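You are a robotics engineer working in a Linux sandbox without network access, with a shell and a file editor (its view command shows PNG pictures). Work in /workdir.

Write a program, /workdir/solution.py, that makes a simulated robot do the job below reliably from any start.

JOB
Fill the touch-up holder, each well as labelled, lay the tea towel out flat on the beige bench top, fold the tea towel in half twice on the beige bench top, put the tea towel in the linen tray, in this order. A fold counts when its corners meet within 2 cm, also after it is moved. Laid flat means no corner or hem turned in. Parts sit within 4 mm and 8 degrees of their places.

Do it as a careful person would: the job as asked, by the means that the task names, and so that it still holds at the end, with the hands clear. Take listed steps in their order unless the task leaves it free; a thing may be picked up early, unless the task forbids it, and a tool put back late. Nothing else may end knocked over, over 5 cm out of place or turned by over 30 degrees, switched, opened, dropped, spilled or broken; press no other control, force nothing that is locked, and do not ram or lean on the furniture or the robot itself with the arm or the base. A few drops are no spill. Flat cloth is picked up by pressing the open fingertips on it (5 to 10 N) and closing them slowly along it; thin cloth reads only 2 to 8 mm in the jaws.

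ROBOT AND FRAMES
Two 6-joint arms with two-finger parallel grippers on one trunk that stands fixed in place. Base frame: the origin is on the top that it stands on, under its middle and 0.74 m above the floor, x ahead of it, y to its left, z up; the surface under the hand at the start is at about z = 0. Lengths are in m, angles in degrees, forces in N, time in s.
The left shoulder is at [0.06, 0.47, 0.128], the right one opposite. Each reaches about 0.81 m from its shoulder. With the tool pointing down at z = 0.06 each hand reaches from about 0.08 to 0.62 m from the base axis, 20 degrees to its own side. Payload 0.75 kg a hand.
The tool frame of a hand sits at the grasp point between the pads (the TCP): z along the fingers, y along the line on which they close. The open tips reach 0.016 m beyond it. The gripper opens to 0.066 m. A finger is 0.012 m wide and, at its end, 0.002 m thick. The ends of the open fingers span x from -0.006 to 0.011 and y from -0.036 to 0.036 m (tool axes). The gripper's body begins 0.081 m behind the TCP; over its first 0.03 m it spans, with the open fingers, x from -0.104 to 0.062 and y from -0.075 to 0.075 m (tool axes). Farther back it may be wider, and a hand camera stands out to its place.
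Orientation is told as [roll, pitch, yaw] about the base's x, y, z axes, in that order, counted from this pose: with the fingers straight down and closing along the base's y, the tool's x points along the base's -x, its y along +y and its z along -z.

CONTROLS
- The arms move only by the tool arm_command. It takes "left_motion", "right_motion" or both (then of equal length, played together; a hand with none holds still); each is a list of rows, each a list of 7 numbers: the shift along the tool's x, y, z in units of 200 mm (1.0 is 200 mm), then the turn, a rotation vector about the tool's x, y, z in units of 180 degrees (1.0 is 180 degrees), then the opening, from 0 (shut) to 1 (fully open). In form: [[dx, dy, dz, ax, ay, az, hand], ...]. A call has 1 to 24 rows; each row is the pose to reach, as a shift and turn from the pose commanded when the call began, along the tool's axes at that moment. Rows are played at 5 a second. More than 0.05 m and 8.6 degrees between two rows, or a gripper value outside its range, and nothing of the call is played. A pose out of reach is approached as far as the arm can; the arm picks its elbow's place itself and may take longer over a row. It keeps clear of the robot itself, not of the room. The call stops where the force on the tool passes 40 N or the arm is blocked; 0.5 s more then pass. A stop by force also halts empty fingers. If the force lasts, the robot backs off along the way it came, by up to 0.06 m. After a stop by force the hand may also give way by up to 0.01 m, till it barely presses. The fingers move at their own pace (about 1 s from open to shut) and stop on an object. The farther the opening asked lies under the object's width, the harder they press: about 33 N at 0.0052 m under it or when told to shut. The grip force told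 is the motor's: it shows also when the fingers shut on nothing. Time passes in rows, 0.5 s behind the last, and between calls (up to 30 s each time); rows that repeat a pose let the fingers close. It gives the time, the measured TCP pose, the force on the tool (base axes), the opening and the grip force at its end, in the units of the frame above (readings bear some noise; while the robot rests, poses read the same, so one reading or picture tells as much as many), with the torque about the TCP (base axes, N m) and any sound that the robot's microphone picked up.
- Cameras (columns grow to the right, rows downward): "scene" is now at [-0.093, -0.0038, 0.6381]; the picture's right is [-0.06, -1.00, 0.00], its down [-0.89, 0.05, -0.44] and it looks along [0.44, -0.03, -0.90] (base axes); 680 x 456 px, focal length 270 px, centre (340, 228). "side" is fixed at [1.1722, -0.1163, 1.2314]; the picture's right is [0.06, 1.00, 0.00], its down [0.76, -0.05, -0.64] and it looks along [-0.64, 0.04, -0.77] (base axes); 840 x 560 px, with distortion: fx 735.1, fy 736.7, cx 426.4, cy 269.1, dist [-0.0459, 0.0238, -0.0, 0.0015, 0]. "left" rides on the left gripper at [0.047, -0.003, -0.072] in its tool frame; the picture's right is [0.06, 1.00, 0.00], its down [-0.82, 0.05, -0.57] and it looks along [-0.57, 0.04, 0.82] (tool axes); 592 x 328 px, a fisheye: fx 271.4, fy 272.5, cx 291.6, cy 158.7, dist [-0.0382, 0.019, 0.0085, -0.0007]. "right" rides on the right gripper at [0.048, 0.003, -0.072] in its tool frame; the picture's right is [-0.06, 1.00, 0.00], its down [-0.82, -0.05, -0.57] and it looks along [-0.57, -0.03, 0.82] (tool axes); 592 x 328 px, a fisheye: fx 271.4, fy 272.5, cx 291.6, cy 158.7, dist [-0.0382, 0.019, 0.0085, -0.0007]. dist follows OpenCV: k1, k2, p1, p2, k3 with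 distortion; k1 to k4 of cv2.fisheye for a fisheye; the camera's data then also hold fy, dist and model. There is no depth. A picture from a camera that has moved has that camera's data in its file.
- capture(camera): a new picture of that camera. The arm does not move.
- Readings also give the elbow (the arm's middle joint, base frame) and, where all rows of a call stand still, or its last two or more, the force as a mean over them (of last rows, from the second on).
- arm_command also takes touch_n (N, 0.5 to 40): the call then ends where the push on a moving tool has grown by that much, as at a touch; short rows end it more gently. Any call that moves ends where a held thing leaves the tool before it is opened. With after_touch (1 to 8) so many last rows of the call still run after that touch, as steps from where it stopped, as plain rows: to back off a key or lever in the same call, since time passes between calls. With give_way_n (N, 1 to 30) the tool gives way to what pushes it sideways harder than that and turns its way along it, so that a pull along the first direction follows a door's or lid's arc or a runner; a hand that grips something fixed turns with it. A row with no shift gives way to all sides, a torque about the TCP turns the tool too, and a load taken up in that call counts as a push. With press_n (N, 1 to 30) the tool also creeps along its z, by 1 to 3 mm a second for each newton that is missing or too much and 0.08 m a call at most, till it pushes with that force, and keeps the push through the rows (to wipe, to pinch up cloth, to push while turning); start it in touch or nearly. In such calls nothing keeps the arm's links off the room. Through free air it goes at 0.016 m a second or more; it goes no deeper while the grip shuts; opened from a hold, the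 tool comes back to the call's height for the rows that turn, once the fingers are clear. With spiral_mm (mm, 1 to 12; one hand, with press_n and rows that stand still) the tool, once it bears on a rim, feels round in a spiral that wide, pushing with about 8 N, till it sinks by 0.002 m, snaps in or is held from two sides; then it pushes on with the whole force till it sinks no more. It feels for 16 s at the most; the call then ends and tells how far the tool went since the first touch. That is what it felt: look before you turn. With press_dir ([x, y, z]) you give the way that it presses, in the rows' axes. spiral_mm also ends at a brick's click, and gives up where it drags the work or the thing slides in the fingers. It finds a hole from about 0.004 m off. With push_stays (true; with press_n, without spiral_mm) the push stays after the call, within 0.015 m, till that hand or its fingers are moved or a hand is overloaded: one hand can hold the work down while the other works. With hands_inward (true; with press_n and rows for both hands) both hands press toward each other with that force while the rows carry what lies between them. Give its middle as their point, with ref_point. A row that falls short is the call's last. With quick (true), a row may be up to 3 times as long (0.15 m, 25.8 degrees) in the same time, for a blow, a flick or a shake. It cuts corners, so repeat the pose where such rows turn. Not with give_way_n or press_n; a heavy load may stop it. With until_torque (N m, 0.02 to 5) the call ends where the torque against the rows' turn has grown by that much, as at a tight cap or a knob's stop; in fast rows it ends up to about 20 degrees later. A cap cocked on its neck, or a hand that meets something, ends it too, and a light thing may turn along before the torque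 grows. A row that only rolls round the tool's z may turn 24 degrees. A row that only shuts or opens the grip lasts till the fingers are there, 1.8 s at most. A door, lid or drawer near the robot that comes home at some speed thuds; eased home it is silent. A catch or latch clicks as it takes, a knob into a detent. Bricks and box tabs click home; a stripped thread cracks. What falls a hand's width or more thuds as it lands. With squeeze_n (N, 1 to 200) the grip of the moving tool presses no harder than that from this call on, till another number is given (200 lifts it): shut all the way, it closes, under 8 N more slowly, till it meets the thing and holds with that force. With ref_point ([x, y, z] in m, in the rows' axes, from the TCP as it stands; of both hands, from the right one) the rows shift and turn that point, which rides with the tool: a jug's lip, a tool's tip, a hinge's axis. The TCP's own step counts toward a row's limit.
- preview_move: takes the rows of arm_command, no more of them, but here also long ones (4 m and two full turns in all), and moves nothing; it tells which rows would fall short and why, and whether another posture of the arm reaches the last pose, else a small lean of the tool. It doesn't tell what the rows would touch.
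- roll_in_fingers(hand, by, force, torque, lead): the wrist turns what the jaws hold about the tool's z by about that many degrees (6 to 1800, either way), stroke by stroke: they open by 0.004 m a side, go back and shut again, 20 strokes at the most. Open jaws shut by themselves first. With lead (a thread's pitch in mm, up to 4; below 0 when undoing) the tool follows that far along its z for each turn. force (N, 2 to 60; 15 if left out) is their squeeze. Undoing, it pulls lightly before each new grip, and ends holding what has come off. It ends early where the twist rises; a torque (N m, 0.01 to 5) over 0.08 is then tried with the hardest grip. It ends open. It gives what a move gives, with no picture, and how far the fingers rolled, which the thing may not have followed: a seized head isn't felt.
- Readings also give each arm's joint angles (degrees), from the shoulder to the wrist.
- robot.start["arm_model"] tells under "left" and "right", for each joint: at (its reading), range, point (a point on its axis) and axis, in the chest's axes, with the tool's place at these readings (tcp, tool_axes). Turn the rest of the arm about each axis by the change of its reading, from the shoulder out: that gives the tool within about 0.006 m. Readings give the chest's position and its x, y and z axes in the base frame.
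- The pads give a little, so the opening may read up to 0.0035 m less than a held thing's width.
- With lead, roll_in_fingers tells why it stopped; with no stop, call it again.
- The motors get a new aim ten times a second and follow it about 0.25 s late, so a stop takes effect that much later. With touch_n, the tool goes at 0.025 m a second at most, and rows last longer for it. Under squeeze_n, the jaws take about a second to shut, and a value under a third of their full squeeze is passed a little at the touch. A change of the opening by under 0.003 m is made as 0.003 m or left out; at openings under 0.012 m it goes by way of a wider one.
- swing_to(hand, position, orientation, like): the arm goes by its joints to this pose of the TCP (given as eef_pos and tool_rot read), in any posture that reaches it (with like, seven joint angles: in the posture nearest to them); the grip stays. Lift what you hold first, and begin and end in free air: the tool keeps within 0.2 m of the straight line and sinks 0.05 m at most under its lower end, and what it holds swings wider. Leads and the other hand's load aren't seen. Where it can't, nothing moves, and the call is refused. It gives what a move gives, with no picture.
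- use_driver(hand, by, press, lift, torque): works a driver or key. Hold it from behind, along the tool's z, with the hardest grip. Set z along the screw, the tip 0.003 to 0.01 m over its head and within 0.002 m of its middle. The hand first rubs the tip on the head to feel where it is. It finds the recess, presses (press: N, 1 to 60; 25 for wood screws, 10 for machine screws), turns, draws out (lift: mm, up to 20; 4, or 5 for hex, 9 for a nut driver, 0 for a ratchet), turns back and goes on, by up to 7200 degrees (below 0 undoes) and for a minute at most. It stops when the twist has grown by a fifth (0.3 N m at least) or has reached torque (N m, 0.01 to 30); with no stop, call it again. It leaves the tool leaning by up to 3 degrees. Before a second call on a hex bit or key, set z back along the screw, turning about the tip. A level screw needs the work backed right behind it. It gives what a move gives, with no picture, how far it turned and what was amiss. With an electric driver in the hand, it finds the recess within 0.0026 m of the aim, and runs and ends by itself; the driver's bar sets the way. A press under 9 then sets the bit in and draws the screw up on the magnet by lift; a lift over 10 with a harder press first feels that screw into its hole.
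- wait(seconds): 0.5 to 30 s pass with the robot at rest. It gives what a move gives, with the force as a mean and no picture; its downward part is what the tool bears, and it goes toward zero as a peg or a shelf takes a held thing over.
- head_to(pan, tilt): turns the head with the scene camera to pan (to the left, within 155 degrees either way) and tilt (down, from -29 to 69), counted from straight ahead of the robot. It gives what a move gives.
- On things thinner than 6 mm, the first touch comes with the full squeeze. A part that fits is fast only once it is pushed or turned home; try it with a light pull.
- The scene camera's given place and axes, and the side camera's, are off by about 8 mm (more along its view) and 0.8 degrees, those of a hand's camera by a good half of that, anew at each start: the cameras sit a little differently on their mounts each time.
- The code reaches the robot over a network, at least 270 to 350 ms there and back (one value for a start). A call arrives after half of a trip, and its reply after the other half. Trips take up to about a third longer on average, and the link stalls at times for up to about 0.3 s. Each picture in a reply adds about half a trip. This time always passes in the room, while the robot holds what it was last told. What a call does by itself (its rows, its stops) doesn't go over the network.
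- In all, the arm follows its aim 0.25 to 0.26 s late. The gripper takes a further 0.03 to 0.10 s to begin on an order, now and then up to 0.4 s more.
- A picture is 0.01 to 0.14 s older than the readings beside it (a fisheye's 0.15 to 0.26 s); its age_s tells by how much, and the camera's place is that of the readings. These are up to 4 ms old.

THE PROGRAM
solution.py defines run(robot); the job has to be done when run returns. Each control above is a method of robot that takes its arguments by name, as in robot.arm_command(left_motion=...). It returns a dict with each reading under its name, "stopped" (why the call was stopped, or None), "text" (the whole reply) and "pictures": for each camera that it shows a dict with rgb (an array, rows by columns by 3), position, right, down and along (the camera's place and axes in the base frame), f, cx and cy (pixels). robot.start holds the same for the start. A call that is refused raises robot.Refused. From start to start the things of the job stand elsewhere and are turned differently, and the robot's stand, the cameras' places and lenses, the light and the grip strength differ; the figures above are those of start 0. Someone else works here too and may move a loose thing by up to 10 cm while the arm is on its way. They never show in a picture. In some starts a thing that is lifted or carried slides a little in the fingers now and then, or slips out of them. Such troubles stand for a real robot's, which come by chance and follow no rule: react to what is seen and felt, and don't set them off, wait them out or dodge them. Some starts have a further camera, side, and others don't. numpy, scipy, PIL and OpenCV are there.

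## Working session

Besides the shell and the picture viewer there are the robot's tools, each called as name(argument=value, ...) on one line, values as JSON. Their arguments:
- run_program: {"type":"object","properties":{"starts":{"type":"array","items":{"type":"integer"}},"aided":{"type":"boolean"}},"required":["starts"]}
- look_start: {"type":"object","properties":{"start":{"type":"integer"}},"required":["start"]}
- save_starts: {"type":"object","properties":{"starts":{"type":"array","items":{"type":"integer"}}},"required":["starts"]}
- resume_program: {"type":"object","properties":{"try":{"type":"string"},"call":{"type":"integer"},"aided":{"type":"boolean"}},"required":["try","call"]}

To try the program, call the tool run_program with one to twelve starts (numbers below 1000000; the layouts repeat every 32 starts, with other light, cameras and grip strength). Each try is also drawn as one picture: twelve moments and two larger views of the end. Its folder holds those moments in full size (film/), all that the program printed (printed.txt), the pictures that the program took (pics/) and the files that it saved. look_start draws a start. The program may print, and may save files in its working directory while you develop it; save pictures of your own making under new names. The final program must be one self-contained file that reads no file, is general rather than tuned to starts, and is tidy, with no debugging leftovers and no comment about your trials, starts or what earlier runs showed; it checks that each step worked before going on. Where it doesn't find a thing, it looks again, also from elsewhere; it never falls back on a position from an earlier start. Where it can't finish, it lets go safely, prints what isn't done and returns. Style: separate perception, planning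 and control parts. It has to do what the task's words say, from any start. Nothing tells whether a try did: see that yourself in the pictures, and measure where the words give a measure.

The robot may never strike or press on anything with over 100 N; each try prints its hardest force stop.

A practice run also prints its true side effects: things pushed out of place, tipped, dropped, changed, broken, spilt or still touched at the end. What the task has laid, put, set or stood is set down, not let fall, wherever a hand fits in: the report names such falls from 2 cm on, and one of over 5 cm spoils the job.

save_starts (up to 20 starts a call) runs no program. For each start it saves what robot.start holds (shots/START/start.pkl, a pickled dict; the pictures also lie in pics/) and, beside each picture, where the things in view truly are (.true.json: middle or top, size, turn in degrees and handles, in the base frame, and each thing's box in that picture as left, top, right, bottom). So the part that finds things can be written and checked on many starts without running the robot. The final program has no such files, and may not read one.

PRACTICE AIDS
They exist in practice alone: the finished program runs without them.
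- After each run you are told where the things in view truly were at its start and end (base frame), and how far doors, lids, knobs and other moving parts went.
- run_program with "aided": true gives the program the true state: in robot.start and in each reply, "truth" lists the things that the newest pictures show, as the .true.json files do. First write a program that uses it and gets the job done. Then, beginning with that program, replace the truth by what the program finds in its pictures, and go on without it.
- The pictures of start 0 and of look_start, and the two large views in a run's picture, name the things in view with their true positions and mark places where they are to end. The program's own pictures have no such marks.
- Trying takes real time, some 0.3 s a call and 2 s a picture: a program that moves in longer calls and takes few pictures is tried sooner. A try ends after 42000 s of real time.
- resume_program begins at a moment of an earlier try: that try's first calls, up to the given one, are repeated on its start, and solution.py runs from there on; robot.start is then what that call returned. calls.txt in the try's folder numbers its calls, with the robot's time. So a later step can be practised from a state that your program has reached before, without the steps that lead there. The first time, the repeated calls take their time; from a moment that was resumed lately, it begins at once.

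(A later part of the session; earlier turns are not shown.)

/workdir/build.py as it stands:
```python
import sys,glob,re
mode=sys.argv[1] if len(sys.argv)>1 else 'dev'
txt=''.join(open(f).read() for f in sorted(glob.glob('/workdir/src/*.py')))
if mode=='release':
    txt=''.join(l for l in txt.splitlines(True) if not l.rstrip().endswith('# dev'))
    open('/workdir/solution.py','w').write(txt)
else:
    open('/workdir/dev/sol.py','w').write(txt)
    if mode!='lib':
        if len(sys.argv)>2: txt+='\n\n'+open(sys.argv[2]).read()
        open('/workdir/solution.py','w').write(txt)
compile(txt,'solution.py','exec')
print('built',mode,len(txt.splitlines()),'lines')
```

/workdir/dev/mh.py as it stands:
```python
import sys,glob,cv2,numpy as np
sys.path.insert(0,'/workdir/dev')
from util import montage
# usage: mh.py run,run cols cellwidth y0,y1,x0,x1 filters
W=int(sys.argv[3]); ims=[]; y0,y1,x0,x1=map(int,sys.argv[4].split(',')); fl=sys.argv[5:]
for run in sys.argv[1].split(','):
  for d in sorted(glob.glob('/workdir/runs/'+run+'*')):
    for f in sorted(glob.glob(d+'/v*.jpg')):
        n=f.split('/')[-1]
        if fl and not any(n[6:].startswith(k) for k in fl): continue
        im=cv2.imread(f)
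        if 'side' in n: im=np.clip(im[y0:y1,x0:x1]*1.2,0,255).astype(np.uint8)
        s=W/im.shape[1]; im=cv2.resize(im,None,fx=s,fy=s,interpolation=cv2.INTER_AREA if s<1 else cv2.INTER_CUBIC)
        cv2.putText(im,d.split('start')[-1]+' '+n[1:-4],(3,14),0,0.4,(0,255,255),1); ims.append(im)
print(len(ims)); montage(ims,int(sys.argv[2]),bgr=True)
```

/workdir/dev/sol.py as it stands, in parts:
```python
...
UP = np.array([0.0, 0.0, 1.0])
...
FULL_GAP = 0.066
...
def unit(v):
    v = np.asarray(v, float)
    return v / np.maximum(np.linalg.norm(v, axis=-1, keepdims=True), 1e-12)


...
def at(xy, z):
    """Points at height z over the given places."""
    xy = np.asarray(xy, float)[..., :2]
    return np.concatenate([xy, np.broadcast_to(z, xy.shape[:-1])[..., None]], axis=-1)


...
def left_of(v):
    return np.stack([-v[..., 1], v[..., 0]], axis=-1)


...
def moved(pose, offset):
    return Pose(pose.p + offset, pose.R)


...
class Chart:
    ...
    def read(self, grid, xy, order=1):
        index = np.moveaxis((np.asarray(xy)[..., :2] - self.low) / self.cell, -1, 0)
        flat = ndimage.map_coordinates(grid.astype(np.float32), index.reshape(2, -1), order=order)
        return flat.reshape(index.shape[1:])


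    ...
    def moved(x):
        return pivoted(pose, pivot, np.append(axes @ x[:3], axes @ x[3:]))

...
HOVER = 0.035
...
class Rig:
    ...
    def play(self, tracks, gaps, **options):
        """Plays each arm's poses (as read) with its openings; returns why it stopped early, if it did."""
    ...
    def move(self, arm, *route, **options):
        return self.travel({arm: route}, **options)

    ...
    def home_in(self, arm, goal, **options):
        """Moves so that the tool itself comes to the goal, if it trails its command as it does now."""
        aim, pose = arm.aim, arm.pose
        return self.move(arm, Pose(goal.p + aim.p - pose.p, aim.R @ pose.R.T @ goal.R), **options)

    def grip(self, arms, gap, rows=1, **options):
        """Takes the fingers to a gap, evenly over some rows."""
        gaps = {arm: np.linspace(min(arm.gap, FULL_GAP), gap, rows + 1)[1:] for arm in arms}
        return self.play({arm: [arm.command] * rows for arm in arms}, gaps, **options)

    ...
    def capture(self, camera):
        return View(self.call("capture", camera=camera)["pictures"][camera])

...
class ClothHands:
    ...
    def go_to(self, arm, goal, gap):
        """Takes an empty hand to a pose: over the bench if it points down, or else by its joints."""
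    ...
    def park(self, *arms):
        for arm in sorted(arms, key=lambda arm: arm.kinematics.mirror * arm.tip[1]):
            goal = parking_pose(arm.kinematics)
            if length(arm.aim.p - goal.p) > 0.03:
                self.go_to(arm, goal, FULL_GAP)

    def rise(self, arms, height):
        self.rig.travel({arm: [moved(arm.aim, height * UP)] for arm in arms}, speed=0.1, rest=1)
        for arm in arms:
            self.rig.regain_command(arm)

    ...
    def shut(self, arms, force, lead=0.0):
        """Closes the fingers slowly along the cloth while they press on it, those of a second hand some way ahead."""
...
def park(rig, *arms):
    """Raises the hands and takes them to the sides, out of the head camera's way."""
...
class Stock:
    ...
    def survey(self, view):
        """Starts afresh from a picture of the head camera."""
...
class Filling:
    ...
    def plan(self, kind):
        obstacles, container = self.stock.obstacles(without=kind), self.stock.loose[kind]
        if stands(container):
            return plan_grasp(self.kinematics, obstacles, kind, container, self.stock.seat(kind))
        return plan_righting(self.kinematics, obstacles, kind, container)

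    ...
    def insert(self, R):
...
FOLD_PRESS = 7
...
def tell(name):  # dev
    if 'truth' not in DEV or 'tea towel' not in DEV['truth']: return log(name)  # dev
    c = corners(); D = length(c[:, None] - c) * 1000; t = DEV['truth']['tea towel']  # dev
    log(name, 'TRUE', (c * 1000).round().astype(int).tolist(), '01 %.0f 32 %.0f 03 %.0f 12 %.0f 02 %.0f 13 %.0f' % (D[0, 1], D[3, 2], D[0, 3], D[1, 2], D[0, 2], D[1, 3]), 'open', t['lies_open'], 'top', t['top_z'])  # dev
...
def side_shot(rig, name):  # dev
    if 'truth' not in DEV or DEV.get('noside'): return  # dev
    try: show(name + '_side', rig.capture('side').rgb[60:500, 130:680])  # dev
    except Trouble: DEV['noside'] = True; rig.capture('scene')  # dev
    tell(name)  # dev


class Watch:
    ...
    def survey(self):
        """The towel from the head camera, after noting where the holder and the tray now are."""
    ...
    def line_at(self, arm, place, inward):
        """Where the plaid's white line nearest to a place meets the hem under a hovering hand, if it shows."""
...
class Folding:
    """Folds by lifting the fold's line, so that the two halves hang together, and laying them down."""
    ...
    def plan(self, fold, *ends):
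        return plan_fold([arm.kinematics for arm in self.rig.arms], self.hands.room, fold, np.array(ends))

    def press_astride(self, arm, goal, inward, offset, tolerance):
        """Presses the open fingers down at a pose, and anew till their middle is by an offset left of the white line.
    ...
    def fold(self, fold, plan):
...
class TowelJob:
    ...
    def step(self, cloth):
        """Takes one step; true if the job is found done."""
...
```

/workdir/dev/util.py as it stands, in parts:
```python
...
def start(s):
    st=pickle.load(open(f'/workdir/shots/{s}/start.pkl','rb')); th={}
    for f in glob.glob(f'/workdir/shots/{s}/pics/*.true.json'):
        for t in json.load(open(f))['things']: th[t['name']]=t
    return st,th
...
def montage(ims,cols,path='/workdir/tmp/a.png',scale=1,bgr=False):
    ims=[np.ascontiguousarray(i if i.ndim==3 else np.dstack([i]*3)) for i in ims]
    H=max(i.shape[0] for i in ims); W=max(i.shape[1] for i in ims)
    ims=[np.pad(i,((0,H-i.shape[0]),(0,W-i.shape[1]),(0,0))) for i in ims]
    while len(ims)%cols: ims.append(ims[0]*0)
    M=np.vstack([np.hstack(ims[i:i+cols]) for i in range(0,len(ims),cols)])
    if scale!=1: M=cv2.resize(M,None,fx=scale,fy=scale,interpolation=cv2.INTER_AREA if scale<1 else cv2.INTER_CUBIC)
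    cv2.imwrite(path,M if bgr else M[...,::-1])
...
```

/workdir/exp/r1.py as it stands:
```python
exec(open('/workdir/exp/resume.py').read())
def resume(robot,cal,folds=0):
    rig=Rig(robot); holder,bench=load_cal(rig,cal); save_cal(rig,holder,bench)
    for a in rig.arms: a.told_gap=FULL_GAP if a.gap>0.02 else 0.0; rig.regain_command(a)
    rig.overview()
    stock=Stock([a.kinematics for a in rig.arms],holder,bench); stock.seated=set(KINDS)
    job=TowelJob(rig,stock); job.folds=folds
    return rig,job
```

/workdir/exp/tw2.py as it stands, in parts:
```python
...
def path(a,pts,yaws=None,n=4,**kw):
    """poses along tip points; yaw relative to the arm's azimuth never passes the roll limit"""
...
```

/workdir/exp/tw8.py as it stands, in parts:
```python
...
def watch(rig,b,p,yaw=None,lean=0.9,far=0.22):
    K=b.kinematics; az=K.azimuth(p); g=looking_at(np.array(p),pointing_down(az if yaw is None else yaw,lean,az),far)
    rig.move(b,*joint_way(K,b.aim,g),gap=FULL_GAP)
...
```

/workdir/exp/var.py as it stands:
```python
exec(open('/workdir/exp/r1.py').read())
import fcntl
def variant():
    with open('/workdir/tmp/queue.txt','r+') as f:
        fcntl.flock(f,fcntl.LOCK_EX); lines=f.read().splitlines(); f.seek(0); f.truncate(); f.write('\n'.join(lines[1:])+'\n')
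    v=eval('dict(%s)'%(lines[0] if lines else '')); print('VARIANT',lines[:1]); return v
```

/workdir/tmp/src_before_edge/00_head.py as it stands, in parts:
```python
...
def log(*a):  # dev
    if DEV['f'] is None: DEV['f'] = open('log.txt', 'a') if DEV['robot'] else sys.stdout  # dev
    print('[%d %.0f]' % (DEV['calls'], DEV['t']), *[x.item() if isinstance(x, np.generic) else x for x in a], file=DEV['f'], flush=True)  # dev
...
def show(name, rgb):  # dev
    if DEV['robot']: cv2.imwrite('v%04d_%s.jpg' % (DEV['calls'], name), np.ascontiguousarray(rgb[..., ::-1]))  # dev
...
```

```bash
cd /workdir && cat exp/resume.py; ls runs/089_start50/*cal.pkl runs/089_start57/*cal.pkl; sed -n 494,499p runs/089_start57/calls.txt; grep -n "^def show\|^def dump\|^def log" -A3 src/00_head.py | cut -c1-220; cat > exp/x1.py <<'E'
exec(open('/workdir/exp/r1.py').read())
import glob
def cam(rig,arm,name): show(name+'_'+arm.side, rig.capture(arm.side).rgb)
def snag(robot):
    rig,job=resume(robot,glob.glob('/workdir/runs/089_start50/*cal.pkl')[0]); L=rig.left
    for a in rig.arms: a.told_gap=0.05
    cam(rig,L,'s0'); cam(rig,rig.right,'s0'); side_shot(rig,'s0')
    for i in range(1,4):
        job.hands.rise([L],0.07); cam(rig,L,'s%d'%i); side_shot(rig,'s%d'%i); log(L.tip)
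    rig.grip([L],0.0,rows=3); log('gap',L.gap); cam(rig,L,'s4'); rig.grip([L],FULL_GAP,rows=3); cam(rig,L,'s5'); side_shot(rig,'s5')
    c=L.command
    for i in range(2):
        rig.play({L:[moved(c,0.12*UP),c,moved(c,0.12*UP),c,c]},{L:[FULL_GAP]*5},quick=True); side_shot(rig,'s%d'%(6+i))
def pinch_line(self, fold, plan):
    rig=self.rig; L=rig.left
    hands, arms, inwards = self.hands, self.rig.arms, unit(plan.ends[::-1] - plan.ends)
    for arm, pose in zip(arms, plan.pinches):
        hands.go_to(arm, moved(pose, HOVER * UP), fold.gap)
    line = [self.watch.line_at(*each) for each in zip(arms, plan.ends, inwards)]
    offset = np.clip((plan.ends - line).mean(axis=0) @ left_of(inwards[0]), -fold.off_line, fold.off_line)
    for arm, pose, end, inward, side in zip(arms, plan.pinches, plan.ends, inwards, (1, -1)):
        place = self.watch.line_at(arm, end, inward) + side * offset * left_of(inward)
        self.press_astride(arm, moved(pose, at(place - end, 0.0)), inward, side * offset, fold.tolerance)
    cam(rig,L,'p48'); tell('p48')
    for g in (0.036,0.024,0.012,0.0):
        course=np.array([g+0.008,g+0.004,g]+[g]*(g==0))
        rig.play({a:[a.command]*len(course) for a in arms},{a:np.clip(course-ahead,0,1) for a,ahead in zip(arms,(0,0.012))},press_n=FOLD_PRESS)
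        cam(rig,L,'p%d'%(g*1000)); tell('p%d'%(g*1000)); log([a.gap for a in arms],[a.tip for a in arms],[a.force for a in arms])
    hands.shut(arms,FOLD_PRESS)
    log('  SHUT', [arm.gap for arm in arms]); side_shot(self.rig, 'pinched')
    pinched = {arm: arm.pose for arm in arms}
    for k in range(2):
        hands.rise(arms if k==0 else [L],0.025); cam(rig,L,'up'); tell('up'); log([a.tip for a in arms],L.gap)
        rig.grip([L],0.024,rows=3); cam(rig,L,'open'); tell('open')
        rig.home_in(L,moved(pinched[L],0.005*UP),speed=0.04); cam(rig,L,'down'); log(L.tip)
        rig.grip([L],0.0,rows=5); rig.grip([L],0.0,rows=2); cam(rig,L,'re'); log('REGRIP',L.gap,L.tip); tell('re')
        if L.gap>0.0033: break
    hands.rise([L], 0.02)
    return pinched
Folding.pinch_line=pinch_line
def second(robot):
    rig,job=resume(robot,glob.glob('/workdir/runs/089_start57/*cal.pkl')[0],1)
    job.step(job.watch.survey()); job.hands.park(*rig.arms); tell('END'); side_shot(rig,'end')
def run(robot):
    try: (snag if robot.start['t']<800 else second)(robot)
    except Exception:
        import traceback; log('CRASH',traceback.format_exc()); raise
E
python3 build.py dev exp/x1.py
```

```text
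def load_cal(rig,path):
    d=pickle.load(open(path,'rb'))
    for a,(j,m) in zip(rig.arms,d['arms']): a.kinematics.joint_errors=j; a.mount=Pose(*m)
    rig.head_mount=Pose(*d['head_mount']) if 'head_mount' in d else relative(rig.capture('scene').given,Pose(*d['head']))
    return Pose(*d['holder']),d['bench']
def save_cal(rig,holder,bench):
    dump('cal', dict(arms=[(a.kinematics.joint_errors, tuple(a.mount)) for a in rig.arms], head_mount=tuple(rig.head_mount), holder=tuple(holder), bench=bench))
runs/089_start50/d0041_cal.pkl
runs/089_start57/d0041_cal.pkl
494 902.9 s arm_command
495 907.8 s arm_command
496 908.1 s capture
497 913.2 s arm_command
498 913.6 s capture
499 916.9 s arm_command
22:def log(*a):  # dev
23-    if DEV['f'] is None: DEV['f'] = open('log.txt', 'a') if DEV['robot'] else sys.stdout  # dev
24-    print('[%d %.0f]' % (DEV['calls'], DEV['t']), *[x.item() if isinstance(x, np.generic) else x for x in a], file=DEV['f'], flush=True)  # dev
25:def dump(name, obj):  # dev
26-    if DEV['robot']: pickle.dump(obj, open('d%04d_%s.pkl' % (DEV['calls'], name), 'wb'))  # dev
27:def show(name, rgb):  # dev
28-    if DEV['robot']: cv2.imwrite('v%04d_%s.jpg' % (DEV['calls'], name), np.ascontiguousarray(rgb[..., ::-1]))  # dev
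29:def show_edges(name, view):  # dev
30-    im = np.where(view.blocked[..., None] > 0, view.rgb // 2 + np.uint8([40, 0, 0]), view.rgb).astype(np.uint8)  # dev
31-    im = cv2.resize(im, None, fx=2, fy=2, interpolation=cv2.INTER_CUBIC)  # dev
32-    for (u, v), ok in zip(*DEV['edges']): cv2.circle(im, (int((u * 2 + .5) * 8), int((v * 2 + .5) * 8)), 8, (0, 255, 0) if ok else (255, 0, 0), -1, shift=3)  # dev
built dev 3280 lines
```

resume_program(try="089_start50", call=424, aided=true)

```text
start 50: the program ran to its end; ended at 796 s after 24 calls; force stops 0; side effects: tk towel is still touched; picture: runs/090_start50/film.png
truly, at the start (base frame, m): cleaner bottle middle [0.428, 0.373, 0.053], turned 170.0 degrees; swab tube middle [0.322, 0.067, 0.043], turned 44.0 degrees; cavity paint pot middle [0.287, 0.193, 0.03], turned -174.0 degrees; primer pot middle [0.249, 0.277, 0.03], turned 84.0 degrees; thinner bottle middle [0.18, 0.378, 0.04], turned 47.0 degrees; polish jar middle [0.131, 0.014, 0.028], turned 37.0 degrees; grease pot middle [0.22, -0.019, 0.028], turned -155.0 degrees; brush tube middle [0.09, 0.089, 0.043], turned 175.0 degrees; sanding paste pot middle [0.247, 0.422, 0.028], turned -154.0 degrees; tea towel middle [0.348, -0.139, 0.023], its own corners [[0.327, -0.181, 0.001], [0.214, -0.19, 0.013], [0.417, -0.078, 0.03], [0.458, -0.226, 0.002]], 25% lying open; beige bench top top [0.21, -0.12, 0.0], turned 90.0 degrees; tray top [0.36, -0.515, 0.004], turned 90.0 degrees; touch-up holder middle [0.425, 0.22, 0.016], turned 90.0 degrees
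truly, at the end (base frame, m): cleaner bottle middle [0.359, 0.161, 0.059], turned 143.0 degrees; swab tube middle [0.359, 0.22, 0.049], turned 61.0 degrees; cavity paint pot middle [0.358, 0.279, 0.036], turned -156.0 degrees; primer pot middle [0.42, 0.159, 0.036], turned 88.0 degrees; thinner bottle middle [0.42, 0.221, 0.046], turned 39.0 degrees; polish jar middle [0.419, 0.279, 0.034], turned 90.0 degrees; grease pot middle [0.481, 0.16, 0.034], turned -120.0 degrees; brush tube middle [0.481, 0.219, 0.049], turned -132.0 degrees; sanding paste pot middle [0.482, 0.28, 0.034], turned -168.0 degrees; tea towel middle [0.443, 0.046, 0.055], its own corners [[0.575, 0.014, -0.068], [0.442, -0.148, 0.001], [0.407, 0.101, 0.002], [0.485, 0.129, 0.215]], 42% lying open; beige bench top top [0.21, -0.12, 0.0], turned 90.0 degrees; tray top [0.36, -0.515, 0.004], turned 90.0 degrees; linen tray middle [0.36, -0.515, 0.015], turned 90.0 degrees; touch-up holder middle [0.425, 0.22, 0.016], turned 90.0 degrees
```

resume_program(try="089_start57", call=495, aided=true)

```text
start 57: the program crashed; ended at 998 s after 63 calls; force stops 0; side effects: tk towel is still touched; picture: runs/091_start57/film.png
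truly, at the start (base frame, m): cleaner bottle middle [0.229, 0.003, 0.053], turned -155.0 degrees; swab tube middle [0.187, 0.341, 0.043], turned 61.0 degrees; cavity paint pot middle [0.213, 0.203, 0.03], turned -113.0 degrees; primer pot middle [0.072, 0.094, 0.03], turned 124.0 degrees; thinner bottle middle [0.241, 0.087, 0.04], turned 11.0 degrees; polish jar middle [0.106, 0.016, 0.028], turned 103.0 degrees; grease pot middle [0.089, 0.256, 0.028], turned 150.0 degrees; brush tube middle [0.074, 0.32, 0.043], turned -172.0 degrees; sanding paste pot middle [0.33, 0.254, 0.028], turned -92.0 degrees; tea towel middle [0.437, -0.105, 0.022], its own corners [[0.431, -0.142, 0.001], [0.332, -0.193, 0.015], [0.477, -0.003, 0.001], [0.537, -0.145, 0.001]], 22% lying open; beige bench top top [0.26, -0.12, 0.0], turned 90.0 degrees; tray top [0.41, -0.515, 0.004], turned 90.0 degrees; touch-up holder middle [0.475, 0.22, 0.016], turned 90.0 degrees; linen tray middle [0.41, -0.515, 0.015], turned 90.0 degrees
truly, at the end (base frame, m): cleaner bottle middle [0.409, 0.161, 0.059], turned -126.0 degrees; swab tube middle [0.409, 0.221, 0.049], turned 73.0 degrees; cavity paint pot middle [0.409, 0.28, 0.036], turned -81.0 degrees; primer pot middle [0.471, 0.159, 0.036], turned 176.0 degrees; thinner bottle middle [0.47, 0.22, 0.046], turned 26.0 degrees; polish jar middle [0.472, 0.279, 0.034], turned 113.0 degrees; grease pot middle [0.532, 0.16, 0.034], turned -140.0 degrees; brush tube middle [0.531, 0.219, 0.049], turned -111.0 degrees; sanding paste pot middle [0.532, 0.278, 0.034], turned -75.0 degrees; tea towel middle [0.457, -0.071, 0.13], its own corners [[0.464, -0.077, 0.019], [0.457, -0.079, 0.002], [0.436, -0.04, 0.021], [0.426, -0.029, 0.026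]], 11% lying open; beige bench top top [0.26, -0.12, 0.0], turned 90.0 degrees; tray top [0.41, -0.515, 0.004], turned 90.0 degrees; touch-up holder middle [0.476, 0.22, 0.016], turned 90.0 degrees
Traceback (most recent call last):
  File "solution.py", line 3278, in run
    try: (snag if robot.start['t']<800 else second)(robot)
         ~~~~~~~~~~~~~~~~~~~~~~~~~~~~~~~~~~~~~~~~~~^^^^^^^
  File "solution.py", line 3276, in second
    job.step(job.watch.survey()); job.hands.park(*rig.arms); tell('END'); side_shot(rig,'end')
    ~~~~~~~~^^^^^^^^^^^^^^^^^^^^
  File "solution.py", line 3165, in step
    self.fold_again(slab)
    ~~~~~~~~~~~~~~~^^^^^^
  File "solution.py", line 3201, in fold_again
    self.folding.fold(SECOND_FOLD, plan)
    ~~~~~~~~~~~~~~~~~^^^^^^^^^^^^^^^^^^^
  File "solution.py", line 3040, in fold
    hands.carry(routes(plan.lift), 0.1, rest=3)
    ~~~~~~~~~~~^^^^^^^^^^^^^^^^^^^^^^^^^^^^^^^^
  File "solution.py", line 2128, in carry
    self.check_carried(routes, self.rig.travel(routes, speed=speed, rest=rest))
    ~~~~~~~~~~~~~~~~~~^^^^^^^^^^^^^^^^^^^^^^^^^^^^^^^^^^^^^^^^^^^^^^^^^^^^^^^^^
  File "solution.py", line 2122, in check_carried
    raise Trouble("the towel slipped out of the fingers")
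<run_path>.Trouble: the towel slipped out of the fingers
```

```bash
cd /workdir; ls -ld --time-style=full-iso runs/09*; cat runs/090*/log.txt | cut -c1-200
```

```text
drwxr-xr-x 4 agent agent 4096 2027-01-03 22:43:40.866143151 +0000 runs/090_start50
drwxr-xr-x 4 agent agent 4096 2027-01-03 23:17:14.666228090 +0000 runs/091_start57
[6 775] s0 TRUE [[569, -305, 6], [319, -327, 1], [303, 102, 1], [528, 71, 38]] 01 251 32 230 03 380 12 429 02 486 13 451 open 0.87 top 0.082
[9 779] s1 TRUE [[582, -272, -8], [334, -307, 1], [309, 119, 1], [519, 86, 78]] 01 251 32 226 03 374 12 427 02 477 13 441 open 0.84 top 0.119
[9 779] [0.5043 0.0969 0.117 ]
[12 782] s2 TRUE [[586, -198, -43], [369, -266, 1], [330, 146, 1], [508, 104, 141]] 01 232 32 230 03 362 12 414 02 431 13 419 open 0.73 top 0.18
[12 782] [0.4904 0.1144 0.1778]
[15 785] s3 TRUE [[603, -83, -61], [418, -210, 1], [322, 125, 1], [491, 127, 197]] 01 233 32 259 03 351 12 348 02 355 13 397 open 0.6 top 0.234
[15 785] [0.4726 0.1346 0.2315]
[16 788] gap 0.0014
[20 790] s5 TRUE [[601, -50, -72], [431, -184, 1], [354, 102, 4], [488, 126, 201]] 01 228 32 239 03 344 12 296 02 300 13 373 open 0.51 top 0.234
[22 794] s6 TRUE [[574, 15, -62], [441, -153, 1], [397, 100, 6], [484, 131, 219]] 01 223 32 232 03 317 12 257 02 208 13 361 open 0.44 top 0.249
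[24 796] s7 TRUE [[580, 14, -67], [442, -148, 1], [407, 101, 2], [485, 130, 216]] 01 223 32 230 03 320 12 251 02 206 13 354 open 0.43 top 0.248
```

```bash
cd /workdir/dev && python3 mh.py 090 4 340 60,440,60,500 s && cp ../tmp/a.png ../tmp/b.png; python3 mh.py 091 3 460 130,430,110,440 p4 p3 p2 p1 p0 up open down re; grep -v "holder\|tray" ../runs/091*/log.txt | cut -c1-210 | head -50
```

```text
14
13
[4 910] STEP folds 1 TRUE [[534, -39, 6], [537, -37, 1], [127, 41, 1], [129, 35, 4]] 01 6 32 7 03 412 12 417 02 415 13 414 open 0.51 top 0.011
[4 910]   head size [443. 155.] shortfall 14 area 0.064 [ 0.3173 -0.0706] lane -0.133
[6 916] strip TRUE [[534, -39, 6], [537, -37, 1], [127, 41, 1], [129, 35, 4]] 01 6 32 7 03 412 12 417 02 415 13 414 open 0.51 top 0.011
[6 916]   size [428. 151.] shortfall 13 turn -9.7 [ 0.3176 -0.0673]
[6 916]    fold plan 60 22 [ 0.375 -0.037] [array([  25., -100.]), array([  10., -100.])] room [0.036, 0.086] [0.025, 0.067] margin [0.13, 0.31]
[9 924]   line left [3.3 4.9]
[10 924]   line right [ 7.2 -2.8]
[11 924]   line left [3.3 4.9]
[13 930]    stopped: stopped in row 1 (left hand): the force on the tool changed by as much as was asked; the commanded pose now lies on the row's line, as far along as the tool got
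[15 933]    level left 0.94/1.81/2 0.47/0.15/8 at [ 0.3345 -0.0239  0.0031]
[16 933]   ASTRIDE left 5.2 want 1.0 by joints [5.1 7.1]
[22 942]    level left 1.85/1.33/2 0.49/0.22/8 at [ 0.3283 -0.0169  0.0033]
[23 942]   ASTRIDE left -0.0 want 1.0 by joints [-2.2  1.3]
[24 942]   line right [ 7.7 -2.6]
[26 947]    stopped: stopped in row 1 (right hand): the force on the tool changed by as much as was asked; the commanded pose now lies on the row's line, as far along as the tool got
[29 952]    level right 0.31/1.41/5 0.09/0.88/10 -0.19/-0.22/5 at [ 0.3011 -0.1287  0.0032]
[30 952]   ASTRIDE right -2.3 want -1.0 by joints [-0.7  2.9]
[31 952] p48 TRUE [[534, -41, 6], [537, -39, 1], [127, 41, 1], [129, 35, 4]] 01 6 32 7 03 412 12 418 02 415 13 415 open 0.5 top 0.011
[33 956] p36 TRUE [[530, -63, 6], [533, -61, 1], [128, 22, 1], [130, 16, 4]] 01 6 32 7 03 408 12 413 02 411 13 410 open 0.48 top 0.022
[33 956] [0.0342, 0.0234] [array([ 0.3281, -0.02  ,  0.0028]), array([ 0.3021, -0.1281,  0.0031])] [array([-1.2,  1.3,  9.6]), array([ 0.6,  0. , 11.4])]
[35 959] p24 TRUE [[526, -68, 7], [530, -68, 1], [137, 31, 1], [139, 25, 4]] 01 7 32 7 03 398 12 405 02 401 13 402 open 0.47 top 0.026
[35 959] [0.0221, 0.0122] [array([ 0.328 , -0.0206,  0.0028]), array([ 0.3018, -0.1276,  0.0032])] [array([-1.4,  0.7,  9.3]), array([-2.3, -1.4,  7. ])]
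[37 962] p12 TRUE [[521, -64, 6], [528, -68, 1], [147, 39, 1], [149, 33, 4]] 01 9 32 7 03 384 12 396 02 388 13 392 open 0.47 top 0.026
[37 962] [0.0109, 0.0029] [array([ 0.3283, -0.0211,  0.003 ]), array([ 0.3024, -0.1273,  0.003 ])] [array([-1.6,  0.7,  8.8]), array([-0.4, -1.2, 10.8])]
[39 964] p0 TRUE [[517, -59, 6], [528, -68, 1], [156, 45, 1], [157, 38, 4]] 01 15 32 8 03 373 12 389 02 376 13 386 open 0.46 top 0.027
[39 964] [0.0024, 0.0029] [array([ 0.3284, -0.0217,  0.003 ]), array([ 0.3023, -0.1273,  0.003 ])] [array([-1.2,  2.5,  9.7]), array([-0.7, -0.2,  9. ])]
[40 966]   SHUT [0.0021, 0.0029]
[41 966] pinched TRUE [[517, -59, 6], [528, -68, 1], [156, 45, 1], [157, 38, 4]] 01 15 32 8 03 373 12 389 02 376 13 386 open 0.46 top 0.027
[45 971] up TRUE [[513, -60, 6], [524, -68, 1], [146, 43, 1], [147, 37, 4]] 01 14 32 7 03 379 12 394 02 381 13 391 open 0.46 top 0.032
[45 971] [array([ 0.3231, -0.0178,  0.006 ]), array([ 0.2985, -0.1323,  0.0103])] 0.0021
[47 973] open TRUE [[513, -60, 6], [524, -68, 1], [146, 43, 1], [147, 36, 4]] 01 14 32 8 03 378 12 394 02 381 13 391 open 0.46 top 0.032
[49 975] [ 0.3286 -0.0216  0.0067]
[52 980] REGRIP 0.0021 [ 0.3287 -0.0221  0.0074]
[52 980] re TRUE [[513, -60, 6], [524, -68, 1], [146, 43, 1], [147, 36, 4]] 01 14 32 8 03 378 12 394 02 381 13 391 open 0.46 top 0.033
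[54 982] up TRUE [[513, -60, 6], [524, -68, 1], [146, 43, 1], [147, 36, 4]] 01 14 32 8 03 378 12 394 02 381 13 391 open 0.46 top 0.038
[54 982] [array([ 0.3277, -0.0207,  0.0231]), array([ 0.2992, -0.1313,  0.0128])] 0.0021
[56 984] open TRUE [[513, -60, 6], [524, -68, 1], [146, 43, 1], [147, 36, 4]] 01 14 32 8 03 378 12 394 02 381 13 391 open 0.46 top 0.034
[58 986] [ 0.3302 -0.0248  0.0236]
[61 990] REGRIP 0.0 [ 0.33   -0.0243  0.0216]
[61 990] re TRUE [[513, -60, 6], [524, -68, 1], [146, 43, 1], [147, 36, 4]] 01 14 32 8 03 378 12 394 02 381 13 391 open 0.46 top 0.035
[63 998] CRASH Traceback (most recent call last):
  File "solution.py", line 3278, in run
    try: (snag if robot.start['t']<800 else second)(robot)
         ~~~~~~~~~~~~~~~~~~~~~~~~~~~~~~~~~~~~~~~~~~^^^^^^^
  File "solution.py", line 3276, in second
    job.step(job.watch.survey()); job.hands.park(*rig.arms); tell('END'); side_shot(rig,'end')
    ~~~~~~~~^^^^^^^^^^^^^^^^^^^^
  File "solution.py", line 3165, in step
    self.fold_again(slab)
    ~~~~~~~~~~~~~~~^^^^^^
```

View /workdir/tmp/b.png

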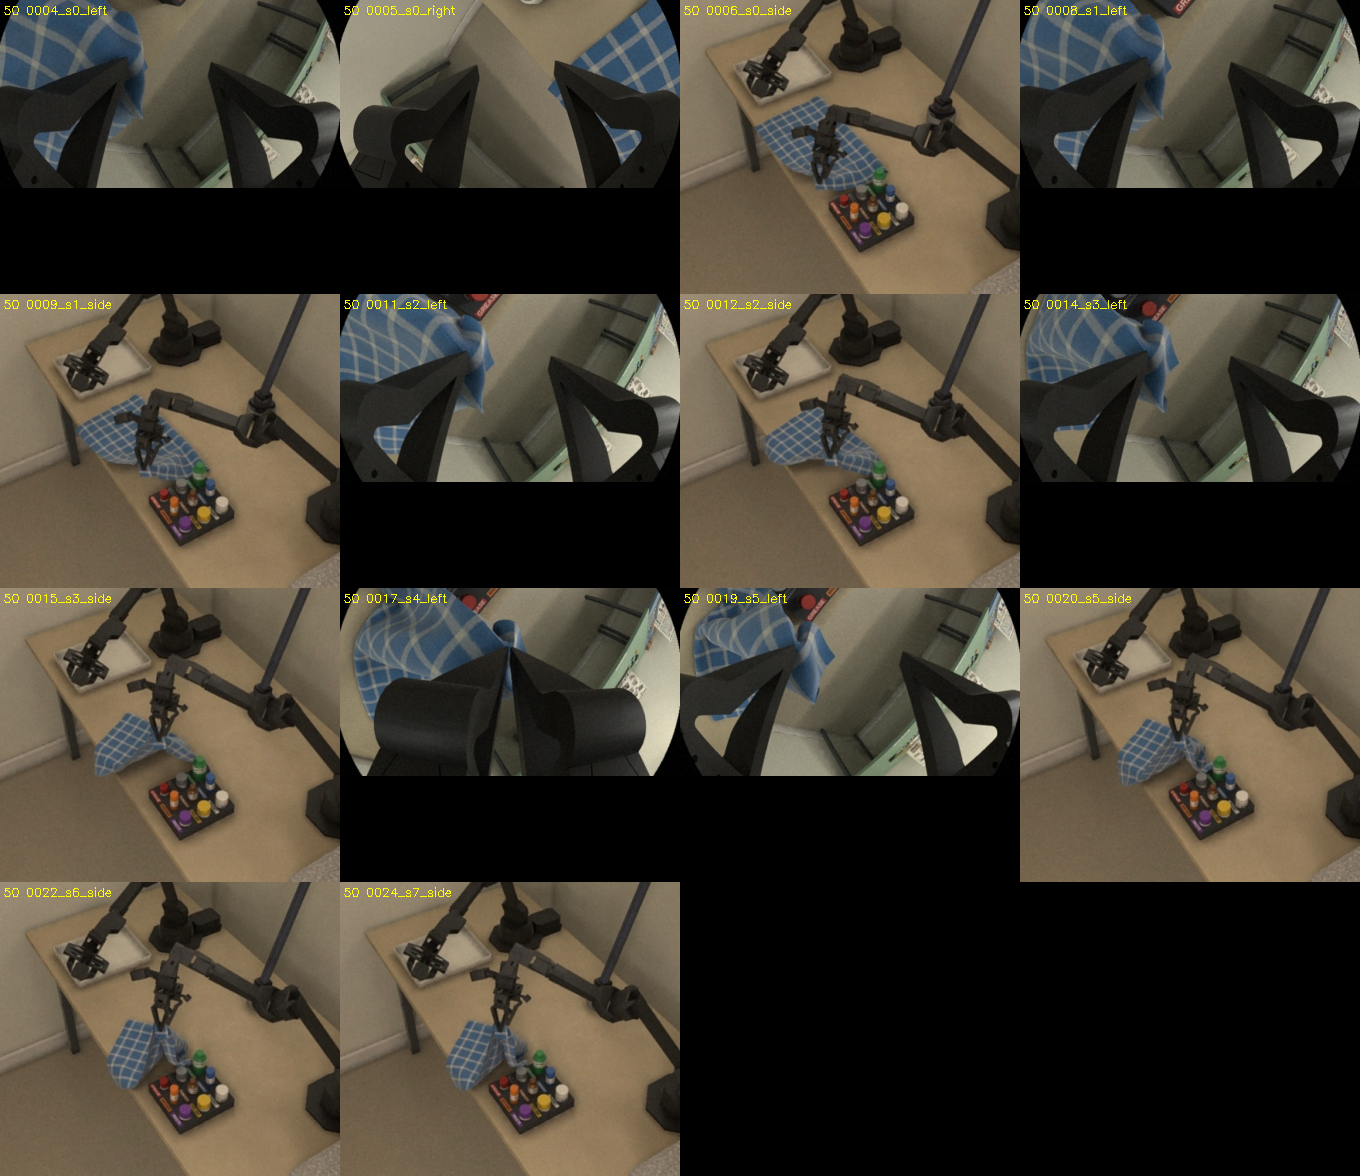

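View /workdir/tmp/a.png

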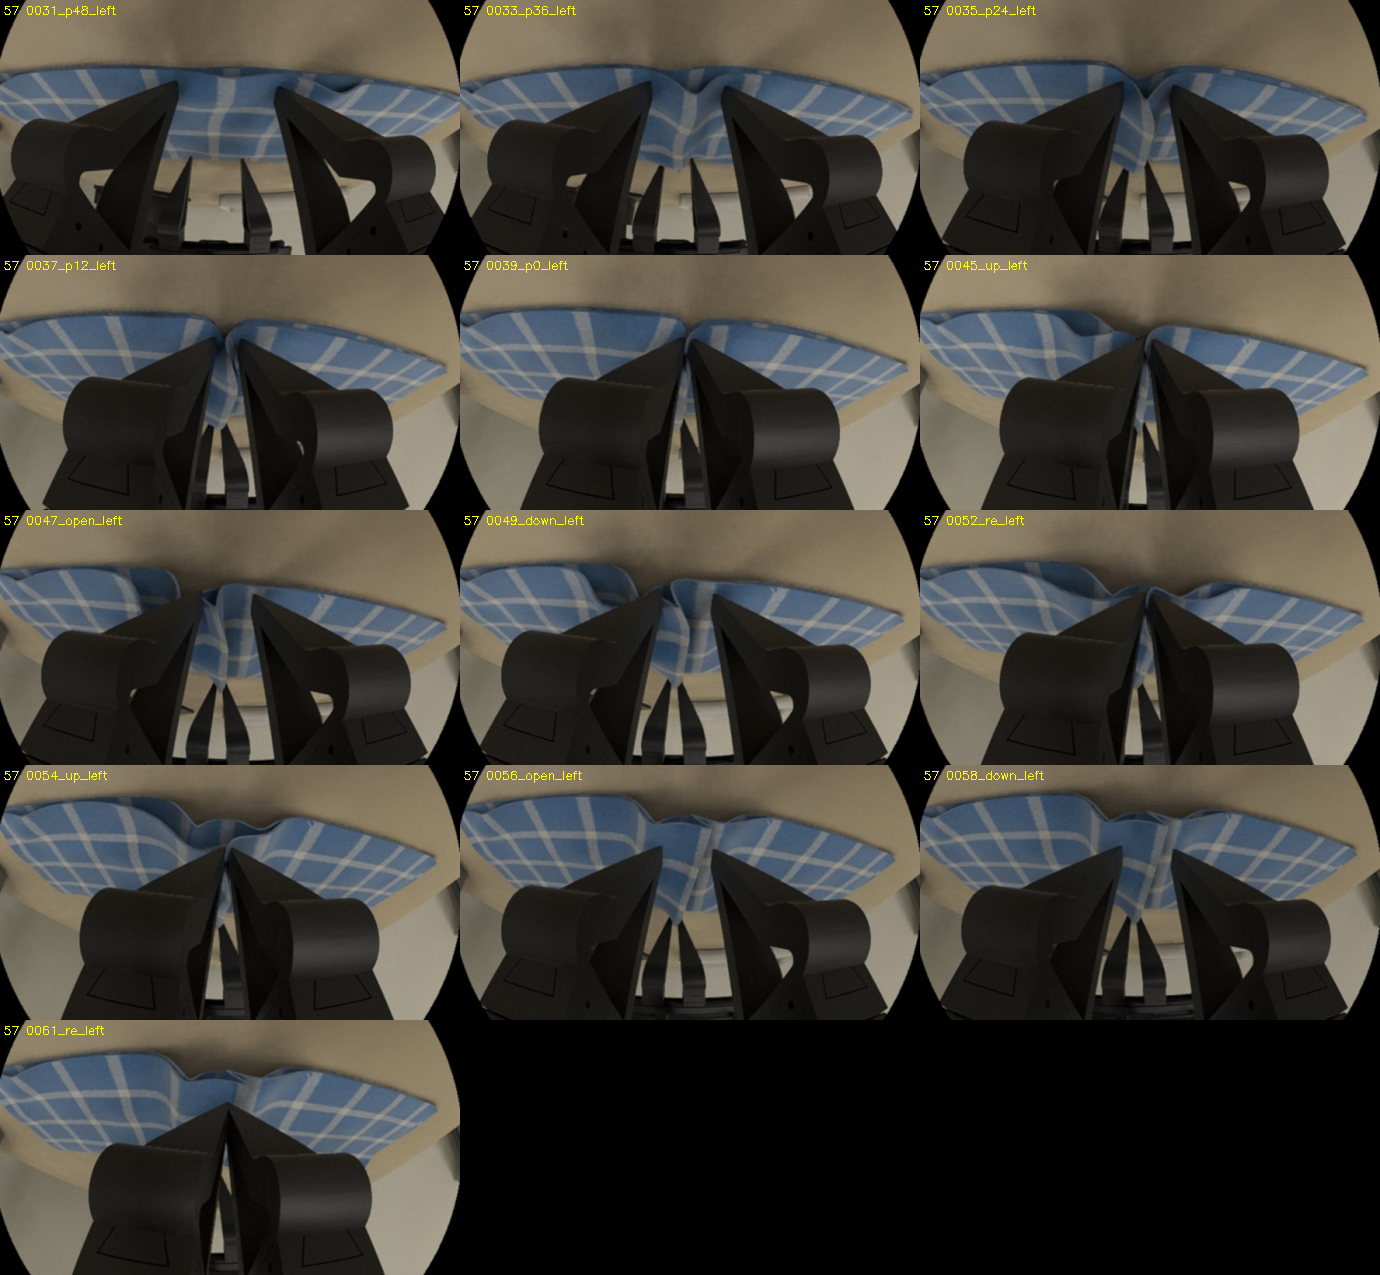

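```bash
cd /workdir && python3 - <<'E'
import sys,glob,cv2,numpy as np
sys.path.insert(0,'dev')
from util import montage
ims=[]
for f in sorted(glob.glob('runs/091*/v*_left.jpg')):
    if not any(k in f for k in ('_p','_up','_open','_re')): continue
    im=cv2.imread(f)[50:170,210:390]; im=(255*(im/255.)**0.6).astype(np.uint8); im=cv2.resize(im,None,fx=2.55,fy=2.55,interpolation=cv2.INTER_CUBIC)
    cv2.putText(im,f.split('/')[-1][1:-4],(3,14),0,0.4,(0,0,255),1); ims.append(im)
print(len(ims)); montage(ims[:9],3,bgr=True)
E
```

```text
11
```

View /workdir/tmp/a.png

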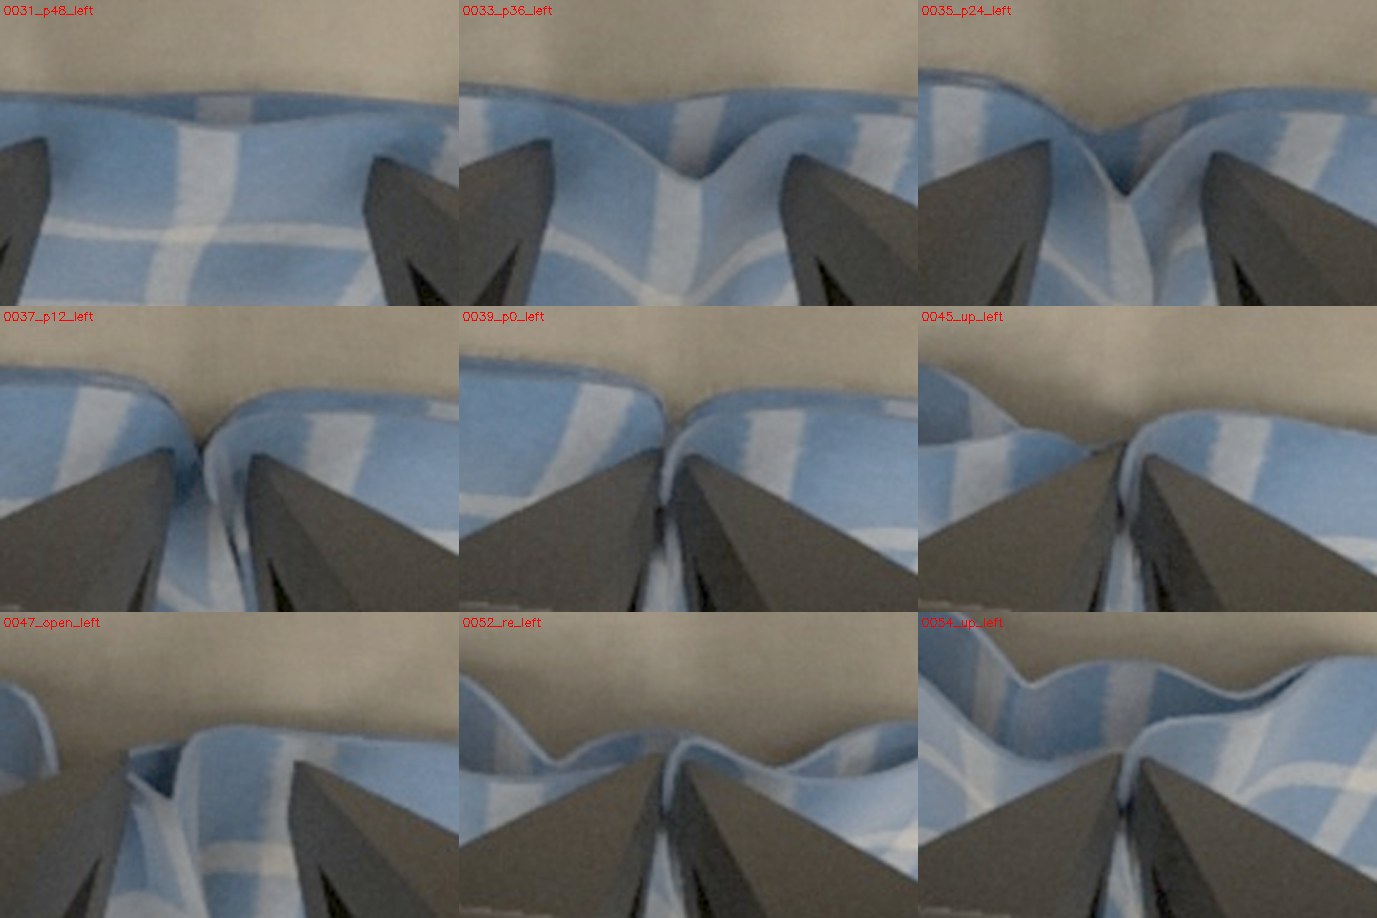

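```bash
cd /workdir && cat > exp/x2.py <<'E'
exec(open('/workdir/exp/r1.py').read())
import glob
P=dict(gap=0.040,inset=0.011,lifts=(0.02,0.04),finish=False)
exec(open('/workdir/exp/var.py').read())
SECOND_FOLD=SECOND_FOLD._replace(insets=(P['inset'],P.get('rinset',0.010)),gap=P['gap'])
def cam(rig,arm,name): show(name+'_'+arm.side, rig.capture(arm.side).rgb)
class Done(Exception): pass
def pinch_line(self, fold, plan):
    rig=self.rig; L,R=rig.arms
    hands, arms, inwards = self.hands, self.rig.arms, unit(plan.ends[::-1] - plan.ends)
    for arm, pose in zip(arms, plan.pinches):
        hands.go_to(arm, moved(pose, HOVER * UP), fold.gap)
    def press(i):
        place = self.watch.line_at(arms[i], plan.ends[i], inwards[i])
        self.press_astride(arms[i], moved(plan.pinches[i], at(place - plan.ends[i], 0.0)), inwards[i], 0.0, fold.tolerance)
    pinched={}
    if P.get('pin'): press(0)
    press(1); hands.shut([R],FOLD_PRESS); log('RIGHT',R.gap); cam(rig,L,'pr'); tell('r'); pinched[R]=R.pose
    for h in P['lifts']:
        rig.move(R,moved(pinched[R],(h+0.015)*UP),speed=0.05,rest=1); cam(rig,L,'pl%d'%(h*1000)); log(R.tip); tell('lift')
    if not P.get('pin'): press(0)
    cam(rig,L,'p40'); tell('p40')
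    for g in (0.028,0.016):
        course=np.array([g+0.008,g+0.004,g])
        rig.play({L:[L.command]*len(course)},{L:course},press_n=FOLD_PRESS,press_dir=L.down)
        cam(rig,L,'p%d'%(g*1000))
    hands.shut([L],FOLD_PRESS); cam(rig,L,'p0'); pinched[L]=L.pose
    log('  SHUT', [arm.gap for arm in arms]); tell('pinched')
    hands.rise([L],0.04); cam(rig,L,'up')
    if not P['finish']: raise Done
    return pinched
Folding.pinch_line=pinch_line
def run(robot):
    try:
        rig,job=resume(robot,glob.glob('/workdir/runs/089_start57/*cal.pkl')[0],1)
        job.step(job.watch.survey()); job.hands.park(*rig.arms); tell('END'); side_shot(rig,'end')
    except Done: pass
    except Exception:
        import traceback; log('CRASH',traceback.format_exc())
E
echo "" > exp/var.py; cat > dev/zoom.py <<'E'
import sys,glob,cv2,numpy as np
sys.path.insert(0,'/workdir/dev')
from util import montage
ims=[]
for f in sorted(glob.glob('/workdir/runs/%s*/v*_left.jpg'%sys.argv[1])):
    if not any(k in f.split('/')[-1] for k in ('_p','_up','_open','_re')): continue
    im=cv2.imread(f)[30:190,180:420]; im=(255*(im/255.)**0.6).astype(np.uint8); im=cv2.resize(im,None,fx=1.44,fy=1.44,interpolation=cv2.INTER_CUBIC)
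    cv2.putText(im,f.split('start')[-1][:2]+' '+f.split('/')[-1][1:-9],(3,14),0,0.4,(0,0,255),1); ims.append(im)
print(len(ims)); montage(ims[:20],4,bgr=True)
E
python3 build.py dev exp/x2.py
```

```text
built dev 3272 lines
```

resume_program(try="089_start57", call=495, aided=true)

```text
start 57: the program ran to its end; ended at 1001 s after 64 calls; force stops 0; side effects: tk towel is still touched; picture: runs/092_start57/film.png
truly, at the start (base frame, m): cleaner bottle middle [0.229, 0.003, 0.053], turned -155.0 degrees; swab tube middle [0.187, 0.341, 0.043], turned 61.0 degrees; cavity paint pot middle [0.213, 0.203, 0.03], turned -113.0 degrees; primer pot middle [0.072, 0.094, 0.03], turned 124.0 degrees; thinner bottle middle [0.241, 0.087, 0.04], turned 11.0 degrees; polish jar middle [0.106, 0.016, 0.028], turned 103.0 degrees; grease pot middle [0.089, 0.256, 0.028], turned 150.0 degrees; brush tube middle [0.074, 0.32, 0.043], turned -172.0 degrees; sanding paste pot middle [0.33, 0.254, 0.028], turned -92.0 degrees; tea towel middle [0.437, -0.105, 0.022], its own corners [[0.431, -0.142, 0.001], [0.332, -0.193, 0.015], [0.477, -0.003, 0.001], [0.537, -0.145, 0.001]], 22% lying open; beige bench top top [0.26, -0.12, 0.0], turned 90.0 degrees; tray top [0.41, -0.515, 0.004], turned 90.0 degrees; touch-up holder middle [0.475, 0.22, 0.016], turned 90.0 degrees; linen tray middle [0.41, -0.515, 0.015], turned 90.0 degrees
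truly, at the end (base frame, m): cleaner bottle middle [0.409, 0.161, 0.059], turned -126.0 degrees; swab tube middle [0.409, 0.221, 0.049], turned 73.0 degrees; cavity paint pot middle [0.409, 0.28, 0.036], turned -81.0 degrees; primer pot middle [0.471, 0.159, 0.036], turned 176.0 degrees; thinner bottle middle [0.47, 0.22, 0.046], turned 26.0 degrees; polish jar middle [0.472, 0.279, 0.034], turned 113.0 degrees; grease pot middle [0.532, 0.16, 0.034], turned -140.0 degrees; brush tube middle [0.531, 0.219, 0.049], turned -111.0 degrees; sanding paste pot middle [0.532, 0.278, 0.034], turned -75.0 degrees; tea towel middle [0.31, -0.086, 0.009], its own corners [[0.51, -0.058, 0.005], [0.514, -0.057, 0.001], [0.132, 0.016, 0.001], [0.134, 0.01, 0.004]], 44% lying open; beige bench top top [0.26, -0.12, 0.0], turned 90.0 degrees; tray top [0.41, -0.515, 0.004], turned 90.0 degrees; touch-up holder middle [0.476, 0.22, 0.016], turned 90.0 degrees; linen tray middle [0.41, -0.515, 0.015], turned 90.0 degrees
```

```bash
cd /workdir; grep -v "holder\|tray\|stopped" runs/092*/log.txt | cut -c1-170 | tail -n +6 | head -40; python3 dev/zoom.py 092
```

```text
[9 924]   line right [ 9.1 -2.7]
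[15 934]    level right 0.36/1.38/6 0.16/0.65/9 -0.42/-0.75/9 -0.32/0.13/10 at [ 0.2989 -0.129   0.0025]
[16 934]   ASTRIDE right 0.3 want 0.0 by joints [-1.3  4.4]
[17 940] RIGHT 0.0026
[18 940] r TRUE [[520, -55, 6], [523, -53, 1], [130, 16, 1], [132, 10, 4]] 01 6 32 7 03 393 12 399 02 396 13 396 open 0.46 top 0.026
[20 942] [ 0.2942 -0.1352  0.0149]
[20 942] lift TRUE [[513, -57, 6], [517, -55, 1], [130, 17, 1], [132, 11, 4]] 01 7 32 7 03 387 12 394 02 390 13 391 open 0.46 top 0.036
[22 944] [ 0.2962 -0.1346  0.0344]
[22 944] lift TRUE [[510, -58, 5], [514, -57, 1], [132, 17, 1], [134, 10, 4]] 01 6 32 8 03 382 12 389 02 385 13 386 open 0.45 top 0.052
[23 944]   line left None
[27 952]    level left 0.61/1.78/7 0.15/0.07/5 at [ 0.3285 -0.0058  0.0006]
[28 952]   ASTRIDE left -12.8 want 0.0 by joints [0.8 1.9]
[34 962]    level left 1.42/1.68/6 0.34/0.11/5 at [ 0.346  -0.0095  0.0009]
[35 962]   ASTRIDE left 5.0 want 0.0 by joints [18.7  2.7]
[41 972]    level left 1.77/1.95/2 0.14/0.45/8 at [ 0.3372 -0.0059  0.0007]
[42 972]   ASTRIDE left -3.8 want 0.0 by joints [9.4 0.6]
[53 989]    level left 1.68/0.74/3 0.16/1.63/8 -0.20/-1.39/9 -0.29/-1.43/7 -0.21/-0.59/12 -0.21/-1.23/8 -0.21/-0.06/8 at [ 0.3418 -0.0082  0.0007]
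[54 989]   ASTRIDE left 2.0 want 0.0 by joints [14.3  2.1]
[55 989] p40 TRUE [[510, -58, 5], [514, -57, 1], [132, 16, 1], [134, 10, 4]] 01 6 32 7 03 382 12 389 02 385 13 386 open 0.44 top 0.053
[61 997]   SHUT [0.0, 0.0026]
[61 997] pinched TRUE [[510, -58, 5], [514, -57, 1], [132, 16, 1], [134, 10, 4]] 01 6 32 7 03 382 12 389 02 385 13 386 open 0.44 top 0.053
8
```

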